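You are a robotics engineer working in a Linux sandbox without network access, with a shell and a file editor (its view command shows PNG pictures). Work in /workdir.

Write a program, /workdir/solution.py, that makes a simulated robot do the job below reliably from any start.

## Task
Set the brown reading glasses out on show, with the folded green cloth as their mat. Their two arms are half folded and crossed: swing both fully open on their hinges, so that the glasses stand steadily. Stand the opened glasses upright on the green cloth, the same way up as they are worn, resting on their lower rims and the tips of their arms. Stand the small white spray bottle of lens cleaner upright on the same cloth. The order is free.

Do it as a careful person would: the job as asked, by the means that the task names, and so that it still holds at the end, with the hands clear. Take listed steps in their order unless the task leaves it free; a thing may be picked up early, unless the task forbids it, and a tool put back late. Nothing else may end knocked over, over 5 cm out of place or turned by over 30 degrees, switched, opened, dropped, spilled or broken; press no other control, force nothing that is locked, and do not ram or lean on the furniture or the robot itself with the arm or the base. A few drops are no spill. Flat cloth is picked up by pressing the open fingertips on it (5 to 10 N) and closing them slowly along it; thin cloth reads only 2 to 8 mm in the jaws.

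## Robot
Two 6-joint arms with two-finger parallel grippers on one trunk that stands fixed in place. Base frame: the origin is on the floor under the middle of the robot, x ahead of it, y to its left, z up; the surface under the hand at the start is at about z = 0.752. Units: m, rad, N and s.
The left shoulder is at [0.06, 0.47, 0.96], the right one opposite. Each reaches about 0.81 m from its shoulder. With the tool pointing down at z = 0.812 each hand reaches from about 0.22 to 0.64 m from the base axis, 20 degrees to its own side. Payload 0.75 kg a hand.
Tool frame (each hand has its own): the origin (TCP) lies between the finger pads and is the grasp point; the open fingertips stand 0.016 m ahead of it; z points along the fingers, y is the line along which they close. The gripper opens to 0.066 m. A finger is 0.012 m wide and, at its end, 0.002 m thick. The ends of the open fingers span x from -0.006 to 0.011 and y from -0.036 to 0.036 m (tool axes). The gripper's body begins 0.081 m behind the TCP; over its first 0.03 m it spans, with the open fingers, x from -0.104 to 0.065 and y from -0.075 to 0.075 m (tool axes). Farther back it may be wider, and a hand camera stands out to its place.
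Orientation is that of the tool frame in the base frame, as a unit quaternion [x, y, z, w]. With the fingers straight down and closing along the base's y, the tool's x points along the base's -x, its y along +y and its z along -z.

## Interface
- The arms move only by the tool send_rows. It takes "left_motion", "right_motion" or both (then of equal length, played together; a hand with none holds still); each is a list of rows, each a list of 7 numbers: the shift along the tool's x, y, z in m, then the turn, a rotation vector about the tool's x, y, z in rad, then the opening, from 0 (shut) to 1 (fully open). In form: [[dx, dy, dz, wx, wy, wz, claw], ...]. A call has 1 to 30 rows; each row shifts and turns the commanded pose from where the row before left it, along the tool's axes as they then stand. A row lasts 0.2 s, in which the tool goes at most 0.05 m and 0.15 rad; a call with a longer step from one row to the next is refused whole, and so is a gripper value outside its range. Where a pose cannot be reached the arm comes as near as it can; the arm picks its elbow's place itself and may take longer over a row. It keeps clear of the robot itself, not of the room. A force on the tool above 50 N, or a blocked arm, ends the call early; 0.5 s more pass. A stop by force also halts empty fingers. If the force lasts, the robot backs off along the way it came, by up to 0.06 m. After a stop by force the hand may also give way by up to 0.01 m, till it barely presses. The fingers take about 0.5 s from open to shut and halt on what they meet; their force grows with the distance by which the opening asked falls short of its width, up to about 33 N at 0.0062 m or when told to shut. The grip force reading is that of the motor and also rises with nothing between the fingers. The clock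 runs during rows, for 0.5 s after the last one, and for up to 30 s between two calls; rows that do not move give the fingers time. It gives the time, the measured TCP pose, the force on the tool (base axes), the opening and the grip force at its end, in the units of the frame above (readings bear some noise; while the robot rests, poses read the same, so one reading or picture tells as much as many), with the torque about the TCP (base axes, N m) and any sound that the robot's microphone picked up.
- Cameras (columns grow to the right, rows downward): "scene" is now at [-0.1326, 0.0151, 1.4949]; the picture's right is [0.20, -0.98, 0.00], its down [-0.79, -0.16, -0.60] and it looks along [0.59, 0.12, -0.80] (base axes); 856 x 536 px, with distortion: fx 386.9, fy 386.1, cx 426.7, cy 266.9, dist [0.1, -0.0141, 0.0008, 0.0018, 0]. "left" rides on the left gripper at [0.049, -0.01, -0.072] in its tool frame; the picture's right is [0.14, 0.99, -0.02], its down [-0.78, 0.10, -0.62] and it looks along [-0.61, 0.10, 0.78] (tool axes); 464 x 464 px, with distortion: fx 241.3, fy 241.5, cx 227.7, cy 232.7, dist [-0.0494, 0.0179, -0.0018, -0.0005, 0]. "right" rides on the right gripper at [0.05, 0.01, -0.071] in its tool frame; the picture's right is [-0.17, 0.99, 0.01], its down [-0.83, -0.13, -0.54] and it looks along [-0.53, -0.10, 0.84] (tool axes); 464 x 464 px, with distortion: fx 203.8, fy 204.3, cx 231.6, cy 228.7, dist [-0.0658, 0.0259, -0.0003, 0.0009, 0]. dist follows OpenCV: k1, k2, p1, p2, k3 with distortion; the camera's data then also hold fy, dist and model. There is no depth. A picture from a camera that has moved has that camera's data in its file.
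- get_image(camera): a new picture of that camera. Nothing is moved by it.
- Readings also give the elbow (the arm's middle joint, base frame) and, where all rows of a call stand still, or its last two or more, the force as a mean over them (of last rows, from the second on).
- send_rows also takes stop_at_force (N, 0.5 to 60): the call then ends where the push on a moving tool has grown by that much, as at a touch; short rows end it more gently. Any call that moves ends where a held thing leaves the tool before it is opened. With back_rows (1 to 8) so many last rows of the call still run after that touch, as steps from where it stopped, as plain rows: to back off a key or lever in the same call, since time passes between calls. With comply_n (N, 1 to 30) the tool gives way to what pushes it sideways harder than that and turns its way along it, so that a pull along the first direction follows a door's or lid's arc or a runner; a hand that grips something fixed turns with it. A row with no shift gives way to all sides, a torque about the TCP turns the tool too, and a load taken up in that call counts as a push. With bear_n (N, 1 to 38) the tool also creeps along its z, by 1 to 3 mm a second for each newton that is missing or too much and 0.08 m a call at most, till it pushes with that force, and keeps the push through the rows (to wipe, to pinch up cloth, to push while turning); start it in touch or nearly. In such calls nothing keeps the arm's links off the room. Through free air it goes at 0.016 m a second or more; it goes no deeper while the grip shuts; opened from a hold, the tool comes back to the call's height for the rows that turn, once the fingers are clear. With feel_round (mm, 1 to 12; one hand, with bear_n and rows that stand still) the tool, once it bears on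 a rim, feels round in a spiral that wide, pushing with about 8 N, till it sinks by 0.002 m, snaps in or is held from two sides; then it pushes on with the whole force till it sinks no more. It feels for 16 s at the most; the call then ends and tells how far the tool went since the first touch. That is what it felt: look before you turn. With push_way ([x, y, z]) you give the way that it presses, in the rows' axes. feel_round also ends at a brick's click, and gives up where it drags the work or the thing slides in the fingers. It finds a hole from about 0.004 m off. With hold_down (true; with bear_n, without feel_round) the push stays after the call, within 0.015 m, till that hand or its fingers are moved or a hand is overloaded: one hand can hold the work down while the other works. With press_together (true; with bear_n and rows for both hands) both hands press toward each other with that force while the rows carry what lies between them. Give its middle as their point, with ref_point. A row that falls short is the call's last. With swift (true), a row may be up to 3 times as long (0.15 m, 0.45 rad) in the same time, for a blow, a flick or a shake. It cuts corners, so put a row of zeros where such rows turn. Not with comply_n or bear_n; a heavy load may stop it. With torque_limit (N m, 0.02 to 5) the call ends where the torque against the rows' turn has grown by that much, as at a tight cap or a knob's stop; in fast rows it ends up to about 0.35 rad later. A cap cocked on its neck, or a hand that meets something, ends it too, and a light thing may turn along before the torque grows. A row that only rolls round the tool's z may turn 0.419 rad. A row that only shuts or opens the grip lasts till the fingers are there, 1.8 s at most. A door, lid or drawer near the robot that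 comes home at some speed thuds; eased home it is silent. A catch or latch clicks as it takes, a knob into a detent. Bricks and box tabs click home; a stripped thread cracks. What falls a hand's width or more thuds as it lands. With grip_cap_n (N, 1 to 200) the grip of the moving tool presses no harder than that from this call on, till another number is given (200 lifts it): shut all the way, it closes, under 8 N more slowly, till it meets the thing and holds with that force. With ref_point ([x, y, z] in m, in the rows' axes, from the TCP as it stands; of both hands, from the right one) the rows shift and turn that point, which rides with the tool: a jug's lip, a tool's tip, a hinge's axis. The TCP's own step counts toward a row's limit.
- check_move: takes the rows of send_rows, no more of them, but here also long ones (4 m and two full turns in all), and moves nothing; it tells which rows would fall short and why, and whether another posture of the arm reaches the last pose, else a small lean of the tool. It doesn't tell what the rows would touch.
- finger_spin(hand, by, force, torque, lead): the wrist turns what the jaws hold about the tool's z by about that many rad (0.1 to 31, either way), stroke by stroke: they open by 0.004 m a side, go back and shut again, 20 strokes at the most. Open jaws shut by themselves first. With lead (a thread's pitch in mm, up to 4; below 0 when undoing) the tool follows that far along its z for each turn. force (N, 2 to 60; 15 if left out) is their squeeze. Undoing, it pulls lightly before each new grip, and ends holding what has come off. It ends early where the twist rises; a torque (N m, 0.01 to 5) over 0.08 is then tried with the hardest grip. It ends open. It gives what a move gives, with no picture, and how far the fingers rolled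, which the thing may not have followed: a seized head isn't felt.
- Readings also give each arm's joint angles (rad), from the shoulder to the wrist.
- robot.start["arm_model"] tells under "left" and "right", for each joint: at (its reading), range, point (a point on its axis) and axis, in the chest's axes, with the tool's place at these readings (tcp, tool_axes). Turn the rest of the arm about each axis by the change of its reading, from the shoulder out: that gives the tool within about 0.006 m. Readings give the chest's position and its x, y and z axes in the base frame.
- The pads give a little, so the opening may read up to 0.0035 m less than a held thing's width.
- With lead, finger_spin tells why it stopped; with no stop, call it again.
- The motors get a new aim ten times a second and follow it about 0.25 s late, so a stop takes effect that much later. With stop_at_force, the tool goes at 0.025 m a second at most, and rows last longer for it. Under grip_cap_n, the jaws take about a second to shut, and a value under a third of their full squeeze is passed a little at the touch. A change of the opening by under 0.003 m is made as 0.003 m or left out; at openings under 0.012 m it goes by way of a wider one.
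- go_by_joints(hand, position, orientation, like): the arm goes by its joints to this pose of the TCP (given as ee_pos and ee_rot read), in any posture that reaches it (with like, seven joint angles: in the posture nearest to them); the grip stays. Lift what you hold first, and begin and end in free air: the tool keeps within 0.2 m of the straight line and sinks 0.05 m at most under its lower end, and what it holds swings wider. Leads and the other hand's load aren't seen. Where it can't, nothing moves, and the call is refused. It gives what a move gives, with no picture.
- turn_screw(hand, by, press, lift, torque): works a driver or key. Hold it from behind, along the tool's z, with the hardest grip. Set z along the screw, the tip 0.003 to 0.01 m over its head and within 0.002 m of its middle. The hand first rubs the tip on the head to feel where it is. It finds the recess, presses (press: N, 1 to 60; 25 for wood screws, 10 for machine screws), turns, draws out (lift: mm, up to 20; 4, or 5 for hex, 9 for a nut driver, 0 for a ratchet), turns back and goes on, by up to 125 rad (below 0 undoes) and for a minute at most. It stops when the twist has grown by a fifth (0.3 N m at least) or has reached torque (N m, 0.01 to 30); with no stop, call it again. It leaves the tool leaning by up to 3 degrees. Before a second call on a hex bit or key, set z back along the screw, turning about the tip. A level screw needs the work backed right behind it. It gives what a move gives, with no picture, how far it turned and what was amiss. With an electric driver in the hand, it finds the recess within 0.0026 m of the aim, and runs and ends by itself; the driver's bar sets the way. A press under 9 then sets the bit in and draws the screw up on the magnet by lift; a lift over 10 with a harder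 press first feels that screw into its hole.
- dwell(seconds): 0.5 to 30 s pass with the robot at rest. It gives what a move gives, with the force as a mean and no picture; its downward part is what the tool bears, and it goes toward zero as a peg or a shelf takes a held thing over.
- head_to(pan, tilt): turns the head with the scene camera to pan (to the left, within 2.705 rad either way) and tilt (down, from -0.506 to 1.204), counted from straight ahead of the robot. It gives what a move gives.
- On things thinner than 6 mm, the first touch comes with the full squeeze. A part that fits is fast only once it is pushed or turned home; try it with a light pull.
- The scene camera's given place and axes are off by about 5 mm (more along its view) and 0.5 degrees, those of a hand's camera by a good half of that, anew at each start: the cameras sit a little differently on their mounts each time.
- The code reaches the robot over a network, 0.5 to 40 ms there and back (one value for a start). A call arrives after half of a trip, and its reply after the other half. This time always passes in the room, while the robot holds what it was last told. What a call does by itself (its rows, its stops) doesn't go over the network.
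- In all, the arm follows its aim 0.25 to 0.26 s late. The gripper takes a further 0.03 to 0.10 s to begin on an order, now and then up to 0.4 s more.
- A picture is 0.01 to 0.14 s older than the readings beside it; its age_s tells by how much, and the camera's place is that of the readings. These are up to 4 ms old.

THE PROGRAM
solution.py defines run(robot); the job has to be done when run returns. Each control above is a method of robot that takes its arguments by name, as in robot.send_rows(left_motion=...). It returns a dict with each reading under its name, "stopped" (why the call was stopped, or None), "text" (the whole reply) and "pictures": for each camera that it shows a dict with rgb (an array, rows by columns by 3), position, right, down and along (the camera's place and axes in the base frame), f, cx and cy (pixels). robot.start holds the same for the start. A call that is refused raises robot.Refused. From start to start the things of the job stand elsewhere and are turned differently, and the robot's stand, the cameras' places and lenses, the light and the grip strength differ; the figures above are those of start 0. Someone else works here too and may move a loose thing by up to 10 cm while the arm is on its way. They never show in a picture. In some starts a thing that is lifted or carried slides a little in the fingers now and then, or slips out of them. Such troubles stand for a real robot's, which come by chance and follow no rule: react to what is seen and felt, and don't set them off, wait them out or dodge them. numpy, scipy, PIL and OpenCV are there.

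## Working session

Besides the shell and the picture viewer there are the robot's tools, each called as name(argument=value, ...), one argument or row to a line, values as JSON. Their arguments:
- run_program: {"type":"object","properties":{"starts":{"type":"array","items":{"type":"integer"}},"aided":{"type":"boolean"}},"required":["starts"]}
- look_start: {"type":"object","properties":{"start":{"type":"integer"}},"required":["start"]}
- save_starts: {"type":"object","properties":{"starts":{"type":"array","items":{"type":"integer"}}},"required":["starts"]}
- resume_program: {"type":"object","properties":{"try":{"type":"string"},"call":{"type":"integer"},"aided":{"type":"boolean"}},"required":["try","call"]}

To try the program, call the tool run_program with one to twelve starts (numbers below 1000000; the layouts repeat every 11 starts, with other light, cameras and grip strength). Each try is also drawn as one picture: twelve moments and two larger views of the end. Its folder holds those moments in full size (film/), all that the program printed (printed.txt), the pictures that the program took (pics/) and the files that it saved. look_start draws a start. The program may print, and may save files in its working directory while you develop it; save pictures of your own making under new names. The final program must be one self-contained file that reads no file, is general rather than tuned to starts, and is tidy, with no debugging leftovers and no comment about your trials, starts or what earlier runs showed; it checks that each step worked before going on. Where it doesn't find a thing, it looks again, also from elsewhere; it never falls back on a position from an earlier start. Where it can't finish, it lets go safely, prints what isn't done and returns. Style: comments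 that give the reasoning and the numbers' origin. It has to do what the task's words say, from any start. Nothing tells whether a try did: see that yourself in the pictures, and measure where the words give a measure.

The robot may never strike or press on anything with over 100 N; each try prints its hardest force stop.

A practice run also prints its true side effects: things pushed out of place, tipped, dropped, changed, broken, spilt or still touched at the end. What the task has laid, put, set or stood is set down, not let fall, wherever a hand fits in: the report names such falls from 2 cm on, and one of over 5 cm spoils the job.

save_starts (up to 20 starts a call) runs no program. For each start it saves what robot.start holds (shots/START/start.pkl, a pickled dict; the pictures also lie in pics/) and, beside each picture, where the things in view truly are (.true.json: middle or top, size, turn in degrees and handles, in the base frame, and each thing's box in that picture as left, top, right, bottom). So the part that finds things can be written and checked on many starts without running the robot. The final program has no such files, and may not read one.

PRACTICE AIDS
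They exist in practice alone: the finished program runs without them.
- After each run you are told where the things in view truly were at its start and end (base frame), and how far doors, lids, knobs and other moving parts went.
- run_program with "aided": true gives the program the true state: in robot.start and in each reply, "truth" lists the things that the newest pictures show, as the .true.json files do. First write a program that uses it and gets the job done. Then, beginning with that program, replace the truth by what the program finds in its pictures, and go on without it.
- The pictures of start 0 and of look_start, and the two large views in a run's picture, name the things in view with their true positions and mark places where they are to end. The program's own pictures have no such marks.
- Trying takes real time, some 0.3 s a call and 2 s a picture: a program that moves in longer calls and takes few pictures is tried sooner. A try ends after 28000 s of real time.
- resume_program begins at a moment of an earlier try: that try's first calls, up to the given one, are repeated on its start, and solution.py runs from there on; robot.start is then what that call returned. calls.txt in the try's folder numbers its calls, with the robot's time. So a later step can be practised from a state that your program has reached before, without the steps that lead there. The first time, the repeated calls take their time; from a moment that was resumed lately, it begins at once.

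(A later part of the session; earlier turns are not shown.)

run_program(
  starts=[9],
  aided=true,
)

```text
start 9: the program ran to its end; ended at 42 s after 20 calls; force stops 0; side effects: reading glasses is still touched; picture: runs/004_start9/film.png
truly, at the start (base frame, m): reading glasses left temple middle [0.471, -0.064, 0.762], turned to 33.8 degrees (shut 84.0, open 0.0); reading glasses right temple middle [0.498, -0.052, 0.762], turned to 41.3 degrees (shut 88.0, open 0.0); reading glasses middle [0.475, 0.01, 0.762], turned -169.0 degrees; folded cleaning cloth middle [0.285, 0.186, 0.748]; spray bottle middle [0.487, 0.153, 0.782], turned -88.0 degrees; spray cap middle [0.487, 0.153, 0.838], turned -88.0 degrees; spray pump middle [0.487, 0.153, 0.79], turned -88.0 degrees; grey sunglasses middle [0.617, 0.253, 0.757], turned -95.0 degrees; blue glasses case middle [0.61, 0.254, 0.75], turned -94.0 degrees; blue glasses case lid middle [0.663, 0.251, 0.788], turned to 100.0 degrees (shut 0.0, open 100.0); cleaner lid middle [0.543, -0.379, 0.832], turned to -0.0 degrees (shut 0.0, open 98.0); lens brush middle [0.593, -0.203, 0.747], turned -72.0 degrees; cleaner start button middle [0.486, -0.444, 0.823], slid to -0.0 (shut 0.0, open 0.002); ultrasonic cleaner middle [0.532, -0.38, 0.781], turned -86.0 degrees
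truly, at the end (base frame, m): reading glasses left temple middle [0.472, -0.067, 0.805], turned to 33.8 degrees (shut 84.0, open 0.0); reading glasses right temple middle [0.501, -0.054, 0.804], turned to 40.0 degrees (shut 88.0, open 0.0); reading glasses middle [0.473, 0.007, 0.792], turned -166.0 degrees; folded cleaning cloth middle [0.285, 0.186, 0.748]; spray bottle middle [0.487, 0.153, 0.782], turned -88.0 degrees; spray pump middle [0.487, 0.153, 0.79], turned -88.0 degrees; spray cap middle [0.487, 0.153, 0.838], turned -88.0 degrees; lens brush middle [0.593, -0.203, 0.747], turned -72.0 degrees; grey sunglasses middle [0.617, 0.253, 0.757], turned -95.0 degrees; blue glasses case middle [0.61, 0.254, 0.75], turned -94.0 degrees; blue glasses case lid middle [0.663, 0.251, 0.788], turned to 100.0 degrees (shut 0.0, open 100.0); game controller middle [0.763, -0.086, 0.764], turned -16.0 degrees; cleaner start button middle [0.486, -0.444, 0.823], slid to -0.0 (shut 0.0, open 0.002); cleaner lid middle [0.543, -0.379, 0.832], turned to -0.0 degrees (shut 0.0, open 98.0); refill cap middle [0.481, -0.63, 0.837], turned -74.0 degrees; ultrasonic cleaner middle [0.532, -0.38, 0.781], turned -86.0 degrees
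truly, parts that move: reading glasses left temple turns from 84 (shut) to 0 (open) degrees: 33.8 at the start, 33.8 to 33.8 on the way, 33.8 at the end; reading glasses right temple turns from 88 (shut) to 0 (open) degrees: 41.3 at the start, 40 to 41.3 on the way, 40 at the end; blue glasses case lid turns from 0 (shut) to 100 (open) degrees: 100 at the start, 100 to 100 on the way, 100 at the end; cleaner lid turns from 0 (shut) to 98 (open) degrees: -0 at the start, -0 to -0 on the way, -0 at the end; cleaner start button slides from 0 (shut) to 2 (open) mm: -0 at the start, -0 to -0 on the way, -0 at the end; thumb stick turns from 0 (shut) to 20 (open) degrees: 0 at the start, 0 to 0 on the way, 0 at the end
#0 t=0 survey
   #4 search cloth scene ['0.80/0.70@[0.27 0.19]', '0.80/0.70@[0.27 0.19]', '0.79/0.70@[0.27 0.19]']
      ok [269 191 744 -153 -0 -0 99] err [-15.9 5.0 6.3 0.2 -0.0 -0.1 -1.0]
   #4 search glasses scene ['0.83/0.48@[0.46 -0.02]', '0.76/0.44@[0.50 -0.00]', '0.73/0.43@[0.49 -0.00]']
      ok [464 -22 746 -169 0 0 129 35 40] err [-19.8 11.5 5.3 -0.2 0.0 -0.1 -3.5 1.2 -0.9] fold [33.8 41.3]
   #4 search bottle scene ['1.00/0.79@[0.47 0.16]', '1.00/0.80@[0.47 0.16]', '0.99/0.80@[0.47 0.16]']
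      ok [463 163 749 -167 0 0 101] err [-23.8 9.9 9.1 0.0 0.1 0.2 0.5]
   #6 l:cloth sup 0.68 seen 1.00 sur 1.8 L1.00 [0.68] gaps [66.0 66.0]
      ok [275 187 744 -153 0 -0 98] err [-10.5 1.0 5.6 -0.2 0.0 -0.3 -1.5]
#6 t=19 pick_up glasses
   grasp left z [0.00 0.10 -0.99] x [-1.00 0.00 -0.00]
   #9 l:glasses sup 0.67 seen 1.00 sur 1.9 L1.00 [0.54 0.73 0.76] gaps [66.0 66.0]
      ok [477 -29 742 -168 0 0 129 34 41] err [-7.5 4.3 1.6 0.1 0.2 -0.1 -3.4 0.3 -0.3] fold [33.8 41.3]
   grasp left z [0.00 0.10 -0.99] x [-1.00 0.00 -0.00]
   #11 l:glasses sup 0.67 seen 0.96 sur 2.2 L1.00 [0.61 0.65 0.74] gaps [66.0 66.0]
      ok [480 -32 742 -169 -0 -0 131 34 41] err [-3.7 2.0 1.7 -0.3 -0.1 -0.4 -2.0 0.7 0.1] fold [33.8 41.3]
   #17 l:glasses sup 0.61 seen 0.84 sur 1.0 L1.00 [0.55 0.50 0.74] gaps [40.0 66.0]
      ok [482 -32 742 -169 -0 -0 131 34 41] err [-2.6 1.8 1.1 -0.3 -0.1 -0.5 -1.8 0.6 0.1] fold [33.8 41.3]
   #20 l:glasses sup 0.63 seen 0.53 sur 4.3 L1.00 [0.48 0.63 0.67] gaps [2.8 66.0]
      ok [482 -36 777 -167 -3 9 130 34 41] err [-2.3 3.7 -1.2 -0.1 -2.7 -0.8 -2.3 0.5 1.3] fold [33.8 40.0]
#20 t=42 open_arm 1 left
Traceback (most recent call last):
  File "solution.py", line 1294, in run
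    try: _job=Job(_spy); _job.run()
                         ~~~~~~~~^^
  File "solution.py", line 1221, in run
    self.open_arm(part, holder)
    ~~~~~~~~~~~~~^^^^^^^^^^^^^^
  File "solution.py", line 1270, in g
    r=f(self,*a,**k)
  File "solution.py", line 1176, in open_arm
    raise Setback("no place where both hands reach the glasses")
<run_path>.Setback: no place where both hands reach the glasses

cpu 8 desk 0.7419 [0.1 0.2 0.1 -0.8 -0.3 0.3] [0.0 0.0 0.0 0.0 0.0 0.0]
```

```bash
cd /workdir && ls && cat dev/build.sh && wc -l dev/*.py && cat dev/p1_kin.py dev/p2_body.py
```

```text
dev
pics
runs
shots
solution.py
start0
v
#!/bin/bash
cd /workdir; cat dev/p1_kin.py dev/p2_body.py dev/p3_see.py dev/p4_arms.py dev/p5_job.py > solution.py
[ "$1" = final ] || cat dev/tail.py >> solution.py
python3 -c "import solution"
   44 dev/collect.py
   11 dev/kin0.py
   43 dev/lib0.py
   12 dev/mont.py
   38 dev/off.py
  145 dev/p1_kin.py
   44 dev/p2_body.py
  558 dev/p3_see.py
   89 dev/p4_arms.py
  393 dev/p5_job.py
   68 dev/shape.py
   12 dev/show.py
   15 dev/t1.py
    8 dev/t2.py
   19 dev/t3.py
   23 dev/t4.py
   26 dev/t5.py
   18 dev/t6.py
   69 dev/tail.py
 1635 total
"""Open the reading glasses and stand them, with the spray bottle, on the green cloth."""
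import itertools

import cv2
import numpy as np
from scipy.linalg import block_diag
from scipy.spatial.transform import Rotation

# ---------------------------------------------------------------- geometry
# Poses are 4 x 4 matrices in the base frame; lengths are in m, angles in rad.

DEG = np.pi / 180
UP = np.array([0.0, 0.0, 1.0])


def unit(v):
    v = np.asarray(v, float)
    return v / (np.linalg.norm(v, axis=-1, keepdims=True) + 1e-12)


def wrap(angle):
    return (angle + np.pi) % (2 * np.pi) - np.pi


def heading(v):
    return np.arctan2(v[1], v[0])


def rot_x(a):
    c, s = np.cos(a), np.sin(a)
    return np.array([[1, 0, 0], [0, c, -s], [0, s, c]])


def rot_y(a):
    c, s = np.cos(a), np.sin(a)
    return np.array([[c, 0, s], [0, 1, 0], [-s, 0, c]])


def rot_z(a):
    c, s = np.cos(a), np.sin(a)
    return np.array([[c, -s, 0], [s, c, 0], [0, 0, 1]])


def rot_of(vector):
    return cv2.Rodrigues(np.array(vector, float))[0]


def vector_of(rot):
    return Rotation.from_matrix(rot).as_rotvec()


def pose_of(place=(0, 0, 0), rot=None):
    pose = np.eye(4)
    pose[:3, 3] = place
    if rot is not None:
        pose[:3, :3] = rot
    return pose


def nudge(six):
    """The pose for a shift and a rotation vector."""
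    return pose_of(six[:3], rot_of(six[3:6]))


def inverse(pose):
    return pose_of(-pose[:3, :3].T @ pose[:3, 3], pose[:3, :3].T)


def apply(pose, points):
    return np.asarray(points) @ pose[:3, :3].T + pose[:3, 3]


def shifted(pose, by):
    return pose_of(by) @ pose


def backed(pose, distance):
    """The tool drawn back along its fingers."""
    return pose @ pose_of([0, 0, -distance])


def line(start, end, step=0.02, turn=0.1):
    """Poses along the straight way from start (left out) to end."""
    shift, spin = end[:3, 3] - start[:3, 3], vector_of(end[:3, :3] @ start[:3, :3].T)
    count = int(max(np.linalg.norm(shift) / step, np.linalg.norm(spin) / turn)) + 1
    return [pose_of(start[:3, 3] + shift * t, rot_of(spin * t) @ start[:3, :3])
            for t in np.arange(1, count + 1) / count]


def leaning(way, lean, roll=0.0):
    """Tool axes with the fingers leaning from straight down toward the heading `way`.

    At roll 0 the hand's camera is on the underside."""
    return rot_z(way) @ rot_y(np.pi - lean) @ rot_z(roll)


# ---------------------------------------------------------------- the arms' build
# Lengths and ranges are those of robot.start["arm_model"]. The left arm counts its
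# three rolling joints the other way round; with those signs undone both arms are alike.

HANDS = ("left", "right")
OTHER = {"left": "right", "right": "left"}
SHOULDER = {"left": np.array([0.06, 0.47, 0.96]), "right": np.array([0.06, -0.47, 0.96])}
JOINT_SIGNS = {"left": np.array([-1, 1, 1, -1, 1, -1]), "right": np.ones(6)}
UPPER_ARM, FOREARM, WRIST_TO_TCP, ELBOW_CRANK = 0.3058, 0.3, 0.1998, 0.1959
FULL_GAP = 0.066
# The joints' ranges less a margin. The elbow stays short of full stretch and the wrist
# stays bent one way, because rows fall short in the singular postures.
JOINT_LOW = np.array([-2.0, -1.0, 0.55, -2.3, 0.25, -2.93])
JOINT_HIGH = np.array([2.0, 1.17, 2.7, 2.3, 2.1, 2.93])


def links(hand, q):
    """Elbow, wrist and tool pose at the joint angles q."""
    waist = rot_z(q[0])
    elbow = SHOULDER[hand] + waist @ rot_y(q[1] + ELBOW_CRANK)[:, 2] * UPPER_ARM
    forearm = waist @ rot_y(q[1] + q[2])
    wrist = elbow + forearm[:, 2] * FOREARM
    tool = forearm @ rot_z(q[3]) @ rot_y(q[4]) @ rot_z(q[5])
    return elbow, wrist, pose_of(wrist + tool[:, 2] * WRIST_TO_TCP, tool)


def tool_at(hand, q):
    return links(hand, q)[2]


def joints_for(hand, poses):
    """Joint angles for one or many tool poses, elbow up. Out of reach, the elbow comes out stretched."""
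    poses = np.asarray(poses)
    x, y, z = np.moveaxis(poses[..., :3, 3] - WRIST_TO_TCP * poses[..., :3, 2] - SHOULDER[hand], -1, 0)
    span, slope, waist = np.sqrt(x * x + y * y + z * z), np.arctan2(np.hypot(x, y), z), np.arctan2(y, x)
    excess = UPPER_ARM ** 2 - FOREARM ** 2
    upper = slope - np.arccos(np.minimum(1, (span ** 2 + excess) / (2 * UPPER_ARM * span)))
    fore = slope + np.arccos(np.minimum(1, (span ** 2 - excess) / (2 * FOREARM * span)))
    cw, sw, cf, sf = np.cos(waist), np.sin(waist), np.cos(fore), np.sin(fore)
    forearm_axes = np.array([[cw * cf, sw * cf, -sf], [-sw, cw, 0 * cw], [cw * sf, sw * sf, cf]])
    m = np.einsum("ij...,...jk->ik...", forearm_axes, poses[..., :3, :3])
    return np.stack([waist, upper - ELBOW_CRANK, fore - upper + ELBOW_CRANK, np.arctan2(m[1, 2], m[0, 2]),
                     np.arctan2(np.hypot(m[0, 2], m[1, 2]), m[2, 2]), np.arctan2(m[2, 1], -m[2, 0])], axis=-1)


def joint_room(q):
    """How far the tightest joint is from the end of its allowed range."""
    return np.minimum(q - JOINT_LOW, JOINT_HIGH - q).min(axis=-1)


def finger_corners(gap):
    """Corners of the two wedge-shaped fingers in tool axes, as the hand cameras show them."""
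    sections = [(0.017, -0.007, 0.008, 0.003), (-0.055, -0.022, 0.022, 0.036)]  # z, x, x, thickness
    return [np.array([[x, side * (gap / 2 + y), z] for z, low, high, thick in sections
                      for x in (low, high) for y in (0, thick)]) for side in (1, -1)]


def moved_balls(poses, balls):
    """Balls (x, y, z, radius), carried to one or many poses."""
    poses = np.asarray(poses)
    centres = balls[:, :3] @ np.swapaxes(poses[..., :3, :3], -1, -2) + poses[..., None, :3, 3]
    return np.concatenate([centres, np.broadcast_to(balls[:, 3:], centres.shape[:-1] + (1,))], axis=-1)


def hand_balls(poses, gap):
    """Balls that cover a hand: fingers, rail, camera, bracket and wrist."""
    balls = [[0, side * (gap / 2 + y), z, r] for y, z, r in
             ((0.001, 0.007, 0.009), (0.006, -0.018, 0.015), (0.014, -0.052, 0.024)) for side in (1, -1)]
    balls += [[0, y, -0.098, 0.036] for y in (-0.046, -0.016, 0.016, 0.046)]
    balls += [[0.05, 0, -0.08, 0.024], [-0.078, 0, -0.105, 0.034], [-0.045, 0, -0.14, 0.03],
              [0, 0, -0.15, 0.04], [0, 0, -0.2, 0.045]]
    return moved_balls(poses, np.array(balls))


FINGER_BALLS = 6  # the first so many of the balls are the fingers'


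def arm_balls(hand, poses, gap):
    """Balls that cover a hand and its forearm."""
    poses = np.asarray(poses)
    q = joints_for(hand, poses)
    waist, fore = q[..., 0], q[..., 1] + q[..., 2]
    along = np.stack([np.cos(waist) * np.sin(fore), np.sin(waist) * np.sin(fore), np.cos(fore), 0 * fore], axis=-1)
    balls = hand_balls(poses, gap)
    return np.concatenate([balls, balls[..., -1:, :] - along[..., None, :] * np.linspace(0.06, FOREARM, 5)[:, None]],
                          axis=-2)


def ball_gap(a, b):
    """The least distance between two sets of balls (or between many pairs of sets)."""
    a, b = a[..., :, None, :], b[..., None, :, :]
    return (np.linalg.norm(a[..., :3] - b[..., :3], axis=-1) - a[..., 3] - b[..., 3]).min(axis=(-1, -2), initial=1.0)
```

```bash
cd /workdir && cat dev/p3_see.py
```

```text
# ---------------------------------------------------------------- pictures

PLATFORM_EDGE, PLATFORM_TOP = 0.18, 0.835  # the robot's own plate, from the scene pictures
SEARCH_STEP = 0.011  # about four pixels of the scene camera
BINS = 8  # line directions told apart in the evidence maps


def blur(image, sigma):
    return cv2.GaussianBlur(image, (0, 0), sigma)


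def slid(image, du, dv):
    """The image as read at an offset of (du, dv) pixels."""
    return cv2.warpAffine(image, np.float32([[1, 0, du], [0, 1, dv]]), image.shape[1::-1],
                          flags=cv2.INTER_LINEAR | cv2.WARP_INVERSE_MAP, borderMode=cv2.BORDER_REPLICATE)


def flanks(image, distance):
    """For each line direction: the image read on either side of the line."""
    for angle in np.arange(BINS) * np.pi / BINS:
        du, dv = -np.sin(angle) * distance, np.cos(angle) * distance
        yield slid(image, du, dv), slid(image, -du, -dv)


def squashed(maps, half):
    """Keep what is line-like, not spot-like, and scale it to 0..1 (0.5 at `half`)."""
    maps = np.maximum(np.array(maps), 0)
    maps = np.maximum(maps - 0.5 * np.roll(maps, BINS // 2, axis=0), 0)
    return maps / (maps + np.float32(half))


class View:
    """An undistorted picture, with the state of the arms when it was taken."""

    def __init__(self, camera, picture, joints, tools, gaps):
        self.camera, self.joints, self.tools, self.gaps = camera, joints, tools, gaps
        self.focal = np.array([picture["f"], picture.get("fy", picture["f"])])
        self.middle = np.array([picture["cx"], picture["cy"]])
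        matrix = np.array([[self.focal[0], 0, self.middle[0]], [0, self.focal[1], self.middle[1]], [0, 0, 1]])
        rgb = np.ascontiguousarray(picture["rgb"])
        self.height, self.width = rgb.shape[:2]
        u, v = cv2.initUndistortRectifyMap(matrix, np.array(picture.get("dist", np.zeros(5)), float), None,
                                           matrix, (self.width, self.height), cv2.CV_32FC1)
        self.rgb = cv2.remap(rgb, u, v, cv2.INTER_CUBIC, borderMode=cv2.BORDER_REPLICATE)
        # In logarithms, brightness and colour cast drop out of differences; 12 tames the grain in the dark.
        self.log = np.log(self.rgb.astype(np.float32) + 12)
        red, green, blue = blur(self.log, 0.6).transpose(2, 0, 1)
        self.green = green - np.maximum(red, blue)
        self.white = (red + green) / 2  # the desk mat is bluish, so blue is left out
        self.bright = np.percentile(self.white, 95)
        axes = np.column_stack([picture["right"], picture["down"], picture["along"]])
        self.given = pose_of(picture["position"], Rotation.from_matrix(axes).as_matrix())
        self.clear = ((u > 2) & (v > 2) & (u < self.width - 3) & (v < self.height - 3)).astype(np.uint8)
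        self.clear[[0, -1]] = self.clear[:, [0, -1]] = 0

    def pixels(self, points):
        """Pixels of points given in the camera's axes."""
        return points[..., :2] / np.maximum(points[..., 2:], 0.005) * self.focal + self.middle

    def cells(self, pixels):
        """Row and column indices; what is outside the picture falls on its blank border."""
        return (np.clip(pixels[..., 1] + 0.5, 0, self.height - 1).astype(int),
                np.clip(pixels[..., 0] + 0.5, 0, self.width - 1).astype(int))

    def on_level(self, eye, pixels, height):
        """Where the rays of these pixels meet a level plane."""
        rays = np.column_stack([(pixels - self.middle) / self.focal, np.ones(len(pixels))]) @ eye[:3, :3].T
        return eye[:3, 3] + rays * ((height - eye[2, 3]) / np.minimum(rays[:, 2:], -1e-3))

    def mask_robot(self, eye, true_joints):
        """Blank out what the robot's own fingers, arms and plate hide."""
        def blank(points):
            cv2.fillConvexPoly(self.clear, cv2.convexHull(self.pixels(points).round().astype(np.int32)), 0)

        for hand in HANDS:
            own = hand == self.camera
            to_camera = (inverse(self.given) @ self.tools[hand] if own
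                         else inverse(eye) @ tool_at(hand, true_joints[hand]))
            for corners in finger_corners(self.gaps[hand]):
                blank(apply(to_camera, corners))
            if not own:
                balls = arm_balls(hand, tool_at(hand, true_joints[hand]), self.gaps[hand])[FINGER_BALLS:]
                for centre, radius in zip(apply(inverse(eye), balls[:, :3]), balls[:, 3]):
                    if centre[2] > radius:
                        cv2.circle(self.clear, tuple(int(c) for c in self.pixels(centre)),
                                   int(radius / centre[2] * self.focal[0]), 0, -1)
        if eye[2, 3] > PLATFORM_TOP:
            grid = np.indices((self.width, self.height)).T.reshape(-1, 2)
            hidden = self.on_level(eye, grid, PLATFORM_TOP)[:, 0] < PLATFORM_EDGE + 0.005
            self.clear[hidden.reshape(self.clear.shape)] = 0


# ---------------------------------------------------------------- the things' shapes
# A thing's state is x, y, z of its foot, yaw, pitch, roll, size, and for the glasses the
# two fold angles. Outlines are in the thing's own axes and were triangulated from hand
# camera pictures. Each gives points, their tangents and the number of their part.

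def strokes(*curves):
    """Join polylines, each given with its part's number, into one outline."""
    return (np.vstack([c for c, _ in curves]), np.vstack([unit(np.gradient(c, axis=0)) for c, _ in curves]),
            np.concatenate([np.full(len(c), part) for c, part in curves]))


def state_pose(state):
    return pose_of(state[:3], rot_z(state[3]) @ rot_y(state[4]) @ rot_x(state[5]))


def pose_state(pose, near):
    """Place and angles of a pose, each angle within half a turn of those of the state `near`."""
    m = pose[:3, :3]
    angles = np.array([np.arctan2(m[1, 0], m[0, 0]), -np.arcsin(np.clip(m[2, 0], -1, 1)),
                       np.arctan2(m[2, 1], m[2, 2])])
    return np.r_[pose[:3, 3], near[3:6] + wrap(angles - near[3:6])]


class Shape:
    """SIZES and YAWS set the grid of a search; EXTRA is the usual size (and folds) of the thing."""

    def likeness(self, view, eye, state):
        """How well (0..1) the colours within the outline suit the thing."""
        return 1.0

    @staticmethod
    def colours(view, eye, state, points, image):
        """The image's values at those of the thing's points that are in sight."""
        cells = view.cells(view.pixels(apply(inverse(eye) @ state_pose(state), points * state[6])))
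        seen = view.clear[cells] > 0
        return image[cells][seen] if seen.any() else 0 * image[cells]

    def bent(self, states, points, parts):
        return points[None]

    def placed(self, states, points, parts):
        """Outline points in the base frame, for each of many states."""
        turns = Rotation.from_euler("ZYX", states[:, 3:6]).as_matrix() * states[:, 6, None, None]
        return self.bent(states, points, parts) @ turns.transpose(0, 2, 1) + states[:, None, :3]


class Glasses(Shape):
    """The unit is the distance of the hinges; x runs to the left hinge, y back along the arms.

    Parts: 0 the front, 1 the left arm, 2 the right arm. A fold of 0 is fully open."""
    name = "glasses"
    HINGE = np.array([0.5, -0.3, 0.231])
    BRIDGE = np.array([0.0, -0.372, 0.24])
    SIDES = {1: 1, 2: -1}
    SIZES, YAWS = (0.108, 0.122, 0.138, 0.155), 36
    EXTRA, EXTRA_SIGMA = [0.131, 38 * DEG, 38 * DEG], [0.015, 5 * DEG, 5 * DEG]
    # Along an arm from its hinge: length, inward curve and drop.
    ARM = np.array([[0, 0, 0], [0.42, 0, 0.021], [0.65, 0.003, 0.036], [0.73, 0.007, 0.05],
                    [0.8, 0.011, 0.073], [0.86, 0.015, 0.108], [0.92, 0.02, 0.157], [0.99, 0.028, 0.215]])

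    def arm_points(self, part, lengths):
        """Points of an open arm at these lengths from its hinge."""
        inward, drop = (np.interp(lengths, self.ARM[:, 0], self.ARM[:, k]) for k in (1, 2))
        return (self.HINGE + np.column_stack([-inward, lengths, -drop])) * [self.SIDES[part], 1, 1]

    def outline(self, eye=None):
        t = np.linspace(0, 2 * np.pi, 28, endpoint=False)
        r = 1 - 0.031 * np.sin(2 * t) - 0.009 * np.cos(3 * t) + 0.04 * np.sin(3 * t) - 0.018 * np.cos(4 * t)
        x, z = 0.1984 * r * np.cos(t), 0.1585 * r * np.sin(t)
        rim = np.column_stack([0.269 + x, -0.358 + 0.085 * x + 0.04 * z, 0.1727 + z])
        u = np.linspace(-1, 1, 4)
        bridge = np.column_stack([0.05 * u, -0.38 + 0.006 * u * u, 0.245 - 0.013 * u * u])
        lengths = np.linspace(0.04, 0.98, 30)
        return strokes((rim, 0), (rim * [-1, 1, 1], 0), (bridge, 0),
                       (self.arm_points(1, lengths), 1), (self.arm_points(2, lengths), 2))

    def balls(self, state):
        points, _, parts = (a[::4] for a in self.outline())
        return np.column_stack([self.bent(state[None], points, parts)[0] * state[6], np.full(len(points), 0.005)])

    def bent(self, states, points, parts):
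        side = np.array([0, 1, -1])[parts]
        angle = np.column_stack([np.zeros(len(states)), states[:, 7], -states[:, 8]])
        cos, sin = np.cos(angle)[:, parts], np.sin(angle)[:, parts]
        x, y = points[:, 0] - side * self.HINGE[0], points[:, 1] - self.HINGE[1]
        return np.stack([cos * x - sin * y + side * self.HINGE[0], sin * x + cos * y + self.HINGE[1],
                         np.broadcast_to(points[:, 2], cos.shape)], axis=-1)

    def evidence(self, view, pixels_per_m):
        """Thin lines that are redder (and rather darker) than both their sides."""
        width = np.clip(0.003 * pixels_per_m, 1, 7)  # the wire is about 3 mm thick
        brown = blur(view.log[..., 0] - 1.15 * view.log[..., 1], 0.55 + 0.17 * width)
        return squashed([brown - (a + b) / 2 - 0.3 * abs(a - b) for a, b in flanks(brown, 1.3 + width)], 0.08)


class Bottle(Shape):
    """Round about z, in m at size 1. Parts: 0 and 1 the two sides, 2 the ends."""
    name = "bottle"
    # Height and radius up the body and shoulder, the pump's collar and the cap.
    PROFILES = ([(0.004, 0.016), (0.056, 0.016), (0.062, 0.0148), (0.067, 0.012)],
                [(0.074, 0.0117), (0.084, 0.0117)], [(0.09, 0.0092), (0.108, 0.0088)])
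    RADIUS, HEIGHT = 0.016, 0.11
    SIZES, YAWS, EXTRA, EXTRA_SIGMA = (0.85, 0.95, 1.05, 1.15), 1, [1.0], [0.1]

    def balls(self, state):
        return np.array([[0, 0, z, r] for z, r in ((0.014, 0.018), (0.035, 0.018), (0.056, 0.018),
                                                   (0.08, 0.014), (0.101, 0.012))]) * state[6]

    def outline(self, eye):
        toward = heading(eye)
        curves = []
        for part, side in enumerate((1, -1)):
            for profile in map(np.array, self.PROFILES):
                z = np.linspace(profile[0, 0], profile[-1, 0], int(np.ptp(profile[:, 0]) / 0.003) + 1)
                r = np.interp(z, *profile.T)
                # The angle round the axis at which the line of sight grazes the surface.
                graze = (r + np.gradient(r, z) * (eye[2] - z)) / np.hypot(eye[0], eye[1])
                keep = abs(graze) < 0.7
                angle = toward + side * np.arccos(np.clip(graze, -1, 1))
                if keep.sum() > 1:
                    curves.append((np.column_stack([r * np.cos(angle), r * np.sin(angle), z])[keep], part))
        for z, r, facing, count in ((0.0012, 0.0152, eye[2] < 0, 10), (0.1095, 0.0084, eye[2] > self.HEIGHT, 7)):
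            angle = toward + np.pi * facing + np.linspace(-1.2, 1.2, count)
            curves.append((np.column_stack([r * np.cos(angle), r * np.sin(angle), np.full(count, z)]), 2))
        return strokes(*curves)

    def likeness(self, view, eye, state):
        """Light, smooth inside, and lighter or less blue than what lies on both sides of it."""
        toward = heading(apply(inverse(state_pose(state)), eye[:3, 3]))
        across = np.array([-np.sin(toward), np.cos(toward), 0])
        heights = np.r_[np.linspace(0.008, 0.056, 10), 0.078, 0.094, 0.1, 0.105]
        radii = np.interp(heights, *np.vstack(self.PROFILES).T)

        def whiteness(offsets):
            return self.colours(view, eye, state, np.outer(heights, UP) + np.outer(offsets, across), view.white)

        inside = np.concatenate([whiteness(share * radii) for share in (-0.45, 0, 0.45)])
        level = np.median(inside)
        stands_out = min(np.clip((level - whiteness(side * (radii + 0.006))) / 0.15, -1, 1).mean() for side in (1, -1))
        return (np.clip(2 - (view.bright - level) / 0.4, 0, 1)
                * np.clip(1.5 - np.abs(inside - level).mean() / 0.25, 0, 1) * (0.75 + 0.25 * stands_out))

    def evidence(self, view, pixels_per_m):
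        """Edges of brightness or tint: in shadow the bottle is no lighter than the desk mat."""
        light = blur(view.log.mean(axis=2), 0.8)
        tint = blur(view.log[..., 2] - view.log[..., :2].mean(axis=2), 1.2)
        return squashed([np.hypot(a - b, 1.5 * (c - d))
                         for (a, b), (c, d) in zip(flanks(light, 1.0), flanks(tint, 1.3))], 0.06)


class Cloth(Shape):
    """In m at size 1, with y along its longer side. All of its outline is part 0."""
    name = "cloth"
    CORNERS = np.array([[-79, 82, 8], [75.5, 82.5, 11], [80, -61, 12], [60, -85, 7], [-79.5, -72, 10],
                        [-79, 78, 1], [74, 76, 1], [75, -66, 1], [-79, -66, 1]]) / 1000
    TOP = 0.012
    SIZES, YAWS, EXTRA, EXTRA_SIGMA = (0.85, 1.0, 1.15), 24, [1.0], [0.1]

    def outline(self, eye):
        shadow = (self.CORNERS[:, :2] - eye[:2]) / (eye[2] - self.CORNERS[:, 2:])
        hull = self.CORNERS[cv2.convexHull(shadow.astype(np.float32), returnPoints=False).ravel()]
        return strokes(*[(a + (b - a) * np.linspace(0.06, 0.94, 20)[:, None], 0)
                         for a, b in zip(hull, np.roll(hull, 1, axis=0)) if np.linalg.norm(b - a) > 0.06])

    def likeness(self, view, eye, state):
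        inside = np.mgrid[-0.06:0.061:0.02, -0.06:0.061:0.02, 0.01:0.011].reshape(3, -1).T
        return float(np.median(self.colours(view, eye, state, inside, view.green)) > 0.15)

    def evidence(self, view, pixels_per_m):
        rgb = blur(view.rgb.astype(np.float32), 0.8)
        green = np.clip((rgb[..., 1] - np.maximum(rgb[..., 0], rgb[..., 2])), -5, None)
        return squashed([abs(a - b) for a, b in flanks(green, 1.5)], 8)


GLASSES, BOTTLE, CLOTH = Glasses(), Bottle(), Cloth()


# ---------------------------------------------------------------- fitting a shape to a picture

class Fit:
    """A state that explains a picture, and how well it does."""

    def __init__(self, state, free, information, parts, seen, strength):
        self.state, self.free, self.information = state, free, information
        self.parts, self.seen, self.strength = parts, seen, strength
        self.likeness = 1.0
        self.surprise = 0.0  # standard deviations from what was expected

    def share_seen(self, part=None):
        return self.seen.mean() if part is None else self.seen[self.parts == part].mean()

    def support(self, part=None):
        """Mean evidence (0..1) on the visible outline."""
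        chosen = self.seen if part is None else self.seen & (self.parts == part)
        return self.strength[chosen].sum() / (chosen.sum() + 2)

    def merit(self):
        """For ranking rivals: how much of the whole outline has clear evidence."""
        return self.likeness * np.where(self.seen, np.minimum(self.strength / 0.55, 1), 0.4).mean()


class Matcher:
    """Lays the outline of one shape on one picture, as seen from the camera pose `eye`."""

    def __init__(self, shape, view, eye, distance):
        self.shape, self.view, self.eye = shape, view, eye
        self.pixels_per_m = view.focal[0] / distance
        self.maps = shape.evidence(view, self.pixels_per_m) * view.clear
        self.softened = {}
        self.random = np.random.default_rng(0)

    def soft(self, level):
        """Evidence spread by `level` pixels, less its surroundings so that clutter earns nothing."""
        if level not in self.softened:
            disc = cv2.getStructuringElement(cv2.MORPH_ELLIPSE, (2 * int(0.6 * level) + 1,) * 2)
            maps = np.array([blur(cv2.dilate(m * m, disc), 0.6 * level) for m in self.maps])
            self.softened[level] = (maps - 0.7 * blur(maps.mean(axis=0), 2 + level)) * self.view.clear
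        return self.softened[level]

    def outline(self, state, every=1):
        eye = apply(inverse(state_pose(state)), self.eye[:3, 3]) / state[6]
        return tuple(a[::every] for a in self.shape.outline(eye))

    def drawn(self, states, outline):
        """Pixels of the outline and its directions there, for each of many states."""
        points, tangents, parts = outline
        both = self.shape.placed(states, np.vstack([points, points + 1e-3 * tangents]), np.tile(parts, 2))
        pixels, ahead = np.split(self.view.pixels(apply(inverse(self.eye), both)), 2, axis=1)
        return pixels, ahead - pixels

    @staticmethod
    def bins(directions):
        return np.rint(np.arctan2(directions[..., 1], directions[..., 0]) * BINS / np.pi).astype(int) % BINS

    def scores(self, states, outline, level):
        scores = []
        for batch in np.array_split(states, len(states) // 3000 + 1):
            pixels, directions = self.drawn(batch, outline)
            scores.append(self.soft(level)[(self.bins(directions), *self.view.cells(pixels))].mean(axis=1))
        return np.concatenate(scores)

    def slopes(self, state, outline):
        """Pixels, unit directions, and the pixels' derivatives by the state."""
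        pixels, directions = self.drawn(state + 1e-5 * np.eye(len(state) + 1, len(state), -1), outline)
        return pixels[0], unit(directions[0]), (pixels[1:] - pixels[0]).transpose(1, 2, 0) / 1e-5

    def climb(self, mean, cov, crowd=2500):
        """The best state within the expected scatter: keep the best guesses and scatter them ever less."""
        outline = self.outline(mean, every=2)
        slopes = self.slopes(mean, outline)[2]
        metric = np.einsum("pik,pil->kl", slopes, slopes) / len(slopes)
        scatter = np.sqrt(np.trace(metric @ cov))  # in pixels
        states = mean + self.draw(1.5 * cov, crowd)
        states[0] = mean
        for level in [n for n in (8, 5, 5, 3, 3, 2, 2, 1) if n <= max(3, scatter / 2)]:
            best = states[np.argsort(-self.scores(states, outline, level))[:crowd // 80]]
            step = np.linalg.inv(np.linalg.inv(cov) * 4 + metric * 8 / level ** 2)
            states = np.vstack([best, np.repeat(best, 20, axis=0) + self.draw(step, 20 * len(best))])
        return best[0]

    def draw(self, cov, count):
        return self.random.standard_normal((count, len(cov))) @ np.linalg.cholesky(cov).T

    def peaks(self, pixels, directions, reach):
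        """Offset and strength of the best evidence across the outline at each of its points."""
        normals = directions[:, ::-1] * [-1, 1]
        steps = np.arange(-reach, reach + 0.01, 0.25)
        grid = (pixels[:, None] + normals[:, None] * steps[:, None]).astype(np.float32)
        profiles = np.array([cv2.remap(m, grid, None, cv2.INTER_CUBIC) for m in self.maps])
        profiles = profiles[self.bins(directions), np.arange(len(pixels))]
        best = (profiles * np.exp(-0.2 * (steps / reach) ** 4)).argmax(axis=1)
        inner = (best > 0) & (best < len(steps) - 1)
        return normals, steps[best], np.maximum(profiles[np.arange(len(best)), best], 0) * inner

    def refine(self, state, mean, cov):
        """Robust least squares on the distances across the outline, held by the expectation."""
        prior = np.linalg.inv(cov)
        clear = cv2.erode(self.view.clear, np.ones((5, 5), np.uint8))
        for reach in (4, 3, 3, 2.5, 2.5, 2.5):
            outline = self.outline(state)
            pixels, directions, slopes = self.slopes(state, outline)
            normals, offsets, strength = self.peaks(pixels, directions, reach)
            seen = clear[self.view.cells(pixels)] > 0
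            near = 1 / (1 + (offsets / (0.4 * reach)) ** 2)
            # Neighbouring points err together, so each counts as if it were only good to 1.3 pixels.
            weights = seen * near * np.minimum(strength / 0.6, 1) ** 2 / 1.3 ** 2
            across = np.einsum("pi,pik->pk", normals, slopes)
            information = across.T @ (weights[:, None] * across)
            free = information @ state + across.T @ (weights * offsets)
            state = np.linalg.solve(information + prior, free + prior @ mean)
        return Fit(state, free, information, outline[2], seen, strength * np.exp(-(offsets / 1.5) ** 4))

    def fit(self, mean, cov, crowd=2500):
        fit = self.refine(self.climb(mean, cov, crowd), mean, cov)
        fit.surprise = np.sqrt((fit.state - mean) @ np.linalg.solve(cov, fit.state - mean))
        fit.likeness = self.shape.likeness(self.view, self.eye, fit.state)
        return fit

    def search(self, places, like, sizes, yaws, sigma):
        """Try the state `like` at all these places, sizes and yaws; the fits, best first."""
        places = places[self.view.clear[self.view.cells(self.view.pixels(apply(inverse(self.eye), places)))] > 0]
        if len(places) == 0:
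            return []
        states = np.tile(like, (len(places), len(sizes), yaws, 1))
        states[..., :3] = places[:, None, None]
        # Yaws count from the way to the camera, so that one outline serves for a round thing.
        states[..., 3] = heading((self.eye[:3, 3] - places).T)[:, None, None] + np.arange(yaws) * 2 * np.pi / yaws
        states[..., 6] = np.array(sizes)[:, None]
        outline = self.outline(states[len(states) // 2, 0, 0])
        states = states.reshape(-1, len(like))
        level = int(np.clip(round(0.7 * SEARCH_STEP * self.pixels_per_m), 2, 8))
        for every, keep in ((len(outline[0]) // 13, 20000), (2, 1500)):
            if len(states) > keep:
                states = states[np.argsort(-self.scores(states, [a[::every] for a in outline], level))[:keep]]
        states = states[np.argsort(-self.scores(states, outline, level))]
        fits = []
        while len(states) and len(fits) < 24:
            if self.shape.likeness(self.view, self.eye, states[0]) > 0.4:
                fits.append(self.fit(states[0], np.diag(np.square(sigma)), crowd=800))
                states = states[(np.linalg.norm(states[:, :2] - states[0, :2], axis=1) > 0.02)
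                                | (abs(wrap(states[:, 3] - states[0, 3])) > 0.3)]
            else:
                states = states[1:]
        return sorted(fits, key=lambda fit: -fit.merit())


# ---------------------------------------------------------------- what the robot believes

class Belief:
    """One Kalman filter over the things, the desk's height and the robot's own errors.

    The joints' true angles differ from their readings by offsets and by sag, and the cameras
    sit a little off their given places. Every outline that is fitted tells about all of these,
    so the arms calibrate themselves as they look. A held thing is kept relative to its hand."""

    def __init__(self, joints=None):
        self.x, self.cov, self.at = np.zeros(0), np.zeros((0, 0)), {}
        self.holder = {}
        self.reset("desk", [0.75], [0.05])  # about 0.752, give or take 8 percent
        self.reset("view", np.zeros(6), np.ones(6))
        self.reset("scene camera", np.zeros(6), [0.004, 0.004, 0.008] + [0.45 * DEG] * 3)
        for hand in HANDS:
            self.reset(hand, np.zeros(9), np.array([1.2, 1.5, 2, 3, 3, 3, 0.7, 0.7, 0.7]) * DEG)
            self.reset(hand + " camera", np.zeros(6), [0.002, 0.002, 0.003] + [0.3 * DEG] * 3)
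        for hand, q in (joints or {}).items():
            # The fingertips lie degrees but only millimetres from their reading: the offsets largely cancel.
            self.learn_zero(lambda x: (tool_at(hand, self.true_joints(hand, q, x)) - tool_at(hand, q))[:3, 3],
                            [0.005] * 3)

    def __getitem__(self, name):
        return self.x[self.at[name]].copy()

    def __contains__(self, name):
        return name in self.at

    def sigma(self, name):
        return np.sqrt(np.diag(self.cov)[self.at[name]])

    def reset(self, name, mean, sigma, which=slice(None)):
        """Start (some of) a block's numbers afresh."""
        if name not in self.at:
            self.at[name] = np.arange(len(self.x), len(self.x) + len(mean))
            self.x, self.cov = np.r_[self.x, mean], block_diag(self.cov, np.eye(len(mean)))
        index = self.at[name][which]
        self.cov[index, :] = self.cov[:, index] = 0
        self.x[index], self.cov[index, index] = mean, np.square(sigma)

    def loosen(self, name, sigma):
        """Allow for an unknown change of a block's first numbers."""
        index = self.at[name][:len(sigma)]
        self.cov[index, index] += np.square(sigma)

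    def linear(self, function, x):
        """Value and derivatives of a function of the filter's numbers."""
        value = np.atleast_1d(function(x))
        return value, np.column_stack([(function(x + step) - value) / 1e-6 for step in 1e-6 * np.eye(len(x))])

    def learn(self, function, information, free):
        """Take in a measurement of function(x), given as information matrix and vector."""
        x = self.x
        for _ in range(3):
            value, slopes = self.linear(function, x)
            spread = self.cov @ slopes.T
            gain = spread @ np.linalg.inv(np.eye(len(value)) + information @ slopes @ spread)
            x = self.x + gain @ (free - information @ (value + slopes @ (self.x - x)))
        cov = self.cov - gain @ information @ spread.T
        self.x, self.cov = x, (cov + cov.T) / 2

    def learn_zero(self, function, sigma):
        self.learn(function, np.diag(1 / np.square(sigma)), np.zeros(len(sigma)))

    def true_joints(self, hand, q, x=None):
        errors = (self.x if x is None else x)[self.at[hand]]
        # Sag grows with the level lever of what hangs beyond shoulder, elbow and wrist.
        upper, fore = np.sin(q[1] + ELBOW_CRANK), np.sin(q[1] + q[2])
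        tool = np.sin(q[1] + q[2]) * np.cos(q[4]) + np.cos(q[1] + q[2]) * np.sin(q[4]) * np.cos(q[3])
        sag = errors[6:] * [upper - 0.7, fore - 1 + tool / 3, tool]
        return q + errors[:6] + [0, sag[0], sag[1], 0, sag[2], 0]

    def correction(self, hand, q, x=None):
        """What turns a pose that is read at the joint angles q into the true one."""
        return tool_at(hand, self.true_joints(hand, q, x)) @ inverse(tool_at(hand, q))

    def eye(self, view, x=None):
        """The true pose of a picture's camera."""
        x = self.x if x is None else x
        eye = view.given @ nudge(x[self.at[view.camera + " camera"]] + x[self.at["view"]])
        return self.correction(view.camera, view.joints[view.camera], x) @ eye if view.camera in HANDS else eye

    def pose(self, name, arms, x=None):
        """A thing's pose, with the arms as they stand in `arms` (a view or the robot)."""
        pose = state_pose((self.x if x is None else x)[self.at[name]])
        if name in self.holder:
            hand, undo = self.holder[name]
            pose = self.correction(hand, arms.joints[hand], x) @ arms.tools[hand] @ undo @ pose
        return pose

    def hand_over(self, name, arms, hand):
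        """From now on the thing rides with this hand, or (None) stays where it is."""
        index, pose = self.at[name][:6], self.pose(name, arms)
        near = pose_state(pose, self[name])
        undo = None if hand is None else inverse(arms.tools[hand])

        def rewritten(x):
            pose = self.pose(name, arms, x)
            if hand is not None:
                pose = inverse(self.correction(hand, arms.joints[hand], x)) @ pose
            x = x.copy()
            x[index] = pose_state(pose, near)
            return x

        self.x, slopes = self.linear(rewritten, self.x)
        self.cov = slopes @ self.cov @ slopes.T
        self.holder.pop(name, None)
        if hand is not None:
            self.holder[name] = hand, undo

    def begin(self, view):
        """Open a new picture. Play in the joints puts each one a little off the calibration."""
        shift, turn = (0.001, 0.3 * DEG) if view.camera in HANDS else (0.0003, 0.03 * DEG)
        self.reset("view", np.zeros(6), [shift] * 3 + [turn] * 3)
        view.mask_robot(self.eye(view), {hand: self.true_joints(hand, view.joints[hand]) for hand in HANDS})

    def apparent(self, name, view):
        """The function that gives a thing's state as it seems from where the camera is now believed to be."""
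        eye = self.eye(view)
        near = pose_state(self.pose(name, view), self[name])
        return lambda x: np.r_[pose_state(eye @ inverse(self.eye(view, x)) @ self.pose(name, view, x), near),
                               x[self.at[name][6:]]]

    def expect(self, name, view):
        mean, slopes = self.linear(self.apparent(name, view), self.x)
        return mean, slopes @ self.cov @ slopes.T + 1e-10 * np.eye(len(mean))

    def match(self, shape, view):
        """Fit a thing near where it is expected."""
        mean, cov = self.expect(shape.name, view)
        eye = self.eye(view)
        fit = Matcher(shape, view, eye, np.linalg.norm(mean[:3] - eye[:3, 3])).fit(mean, cov)
        fit.surprise = np.sqrt((fit.state - mean) @ np.linalg.solve(cov, fit.state - mean))
        return fit

    def accept(self, shape, view, fit):
        self.learn(self.apparent(shape.name, view), fit.information, fit.free)
```

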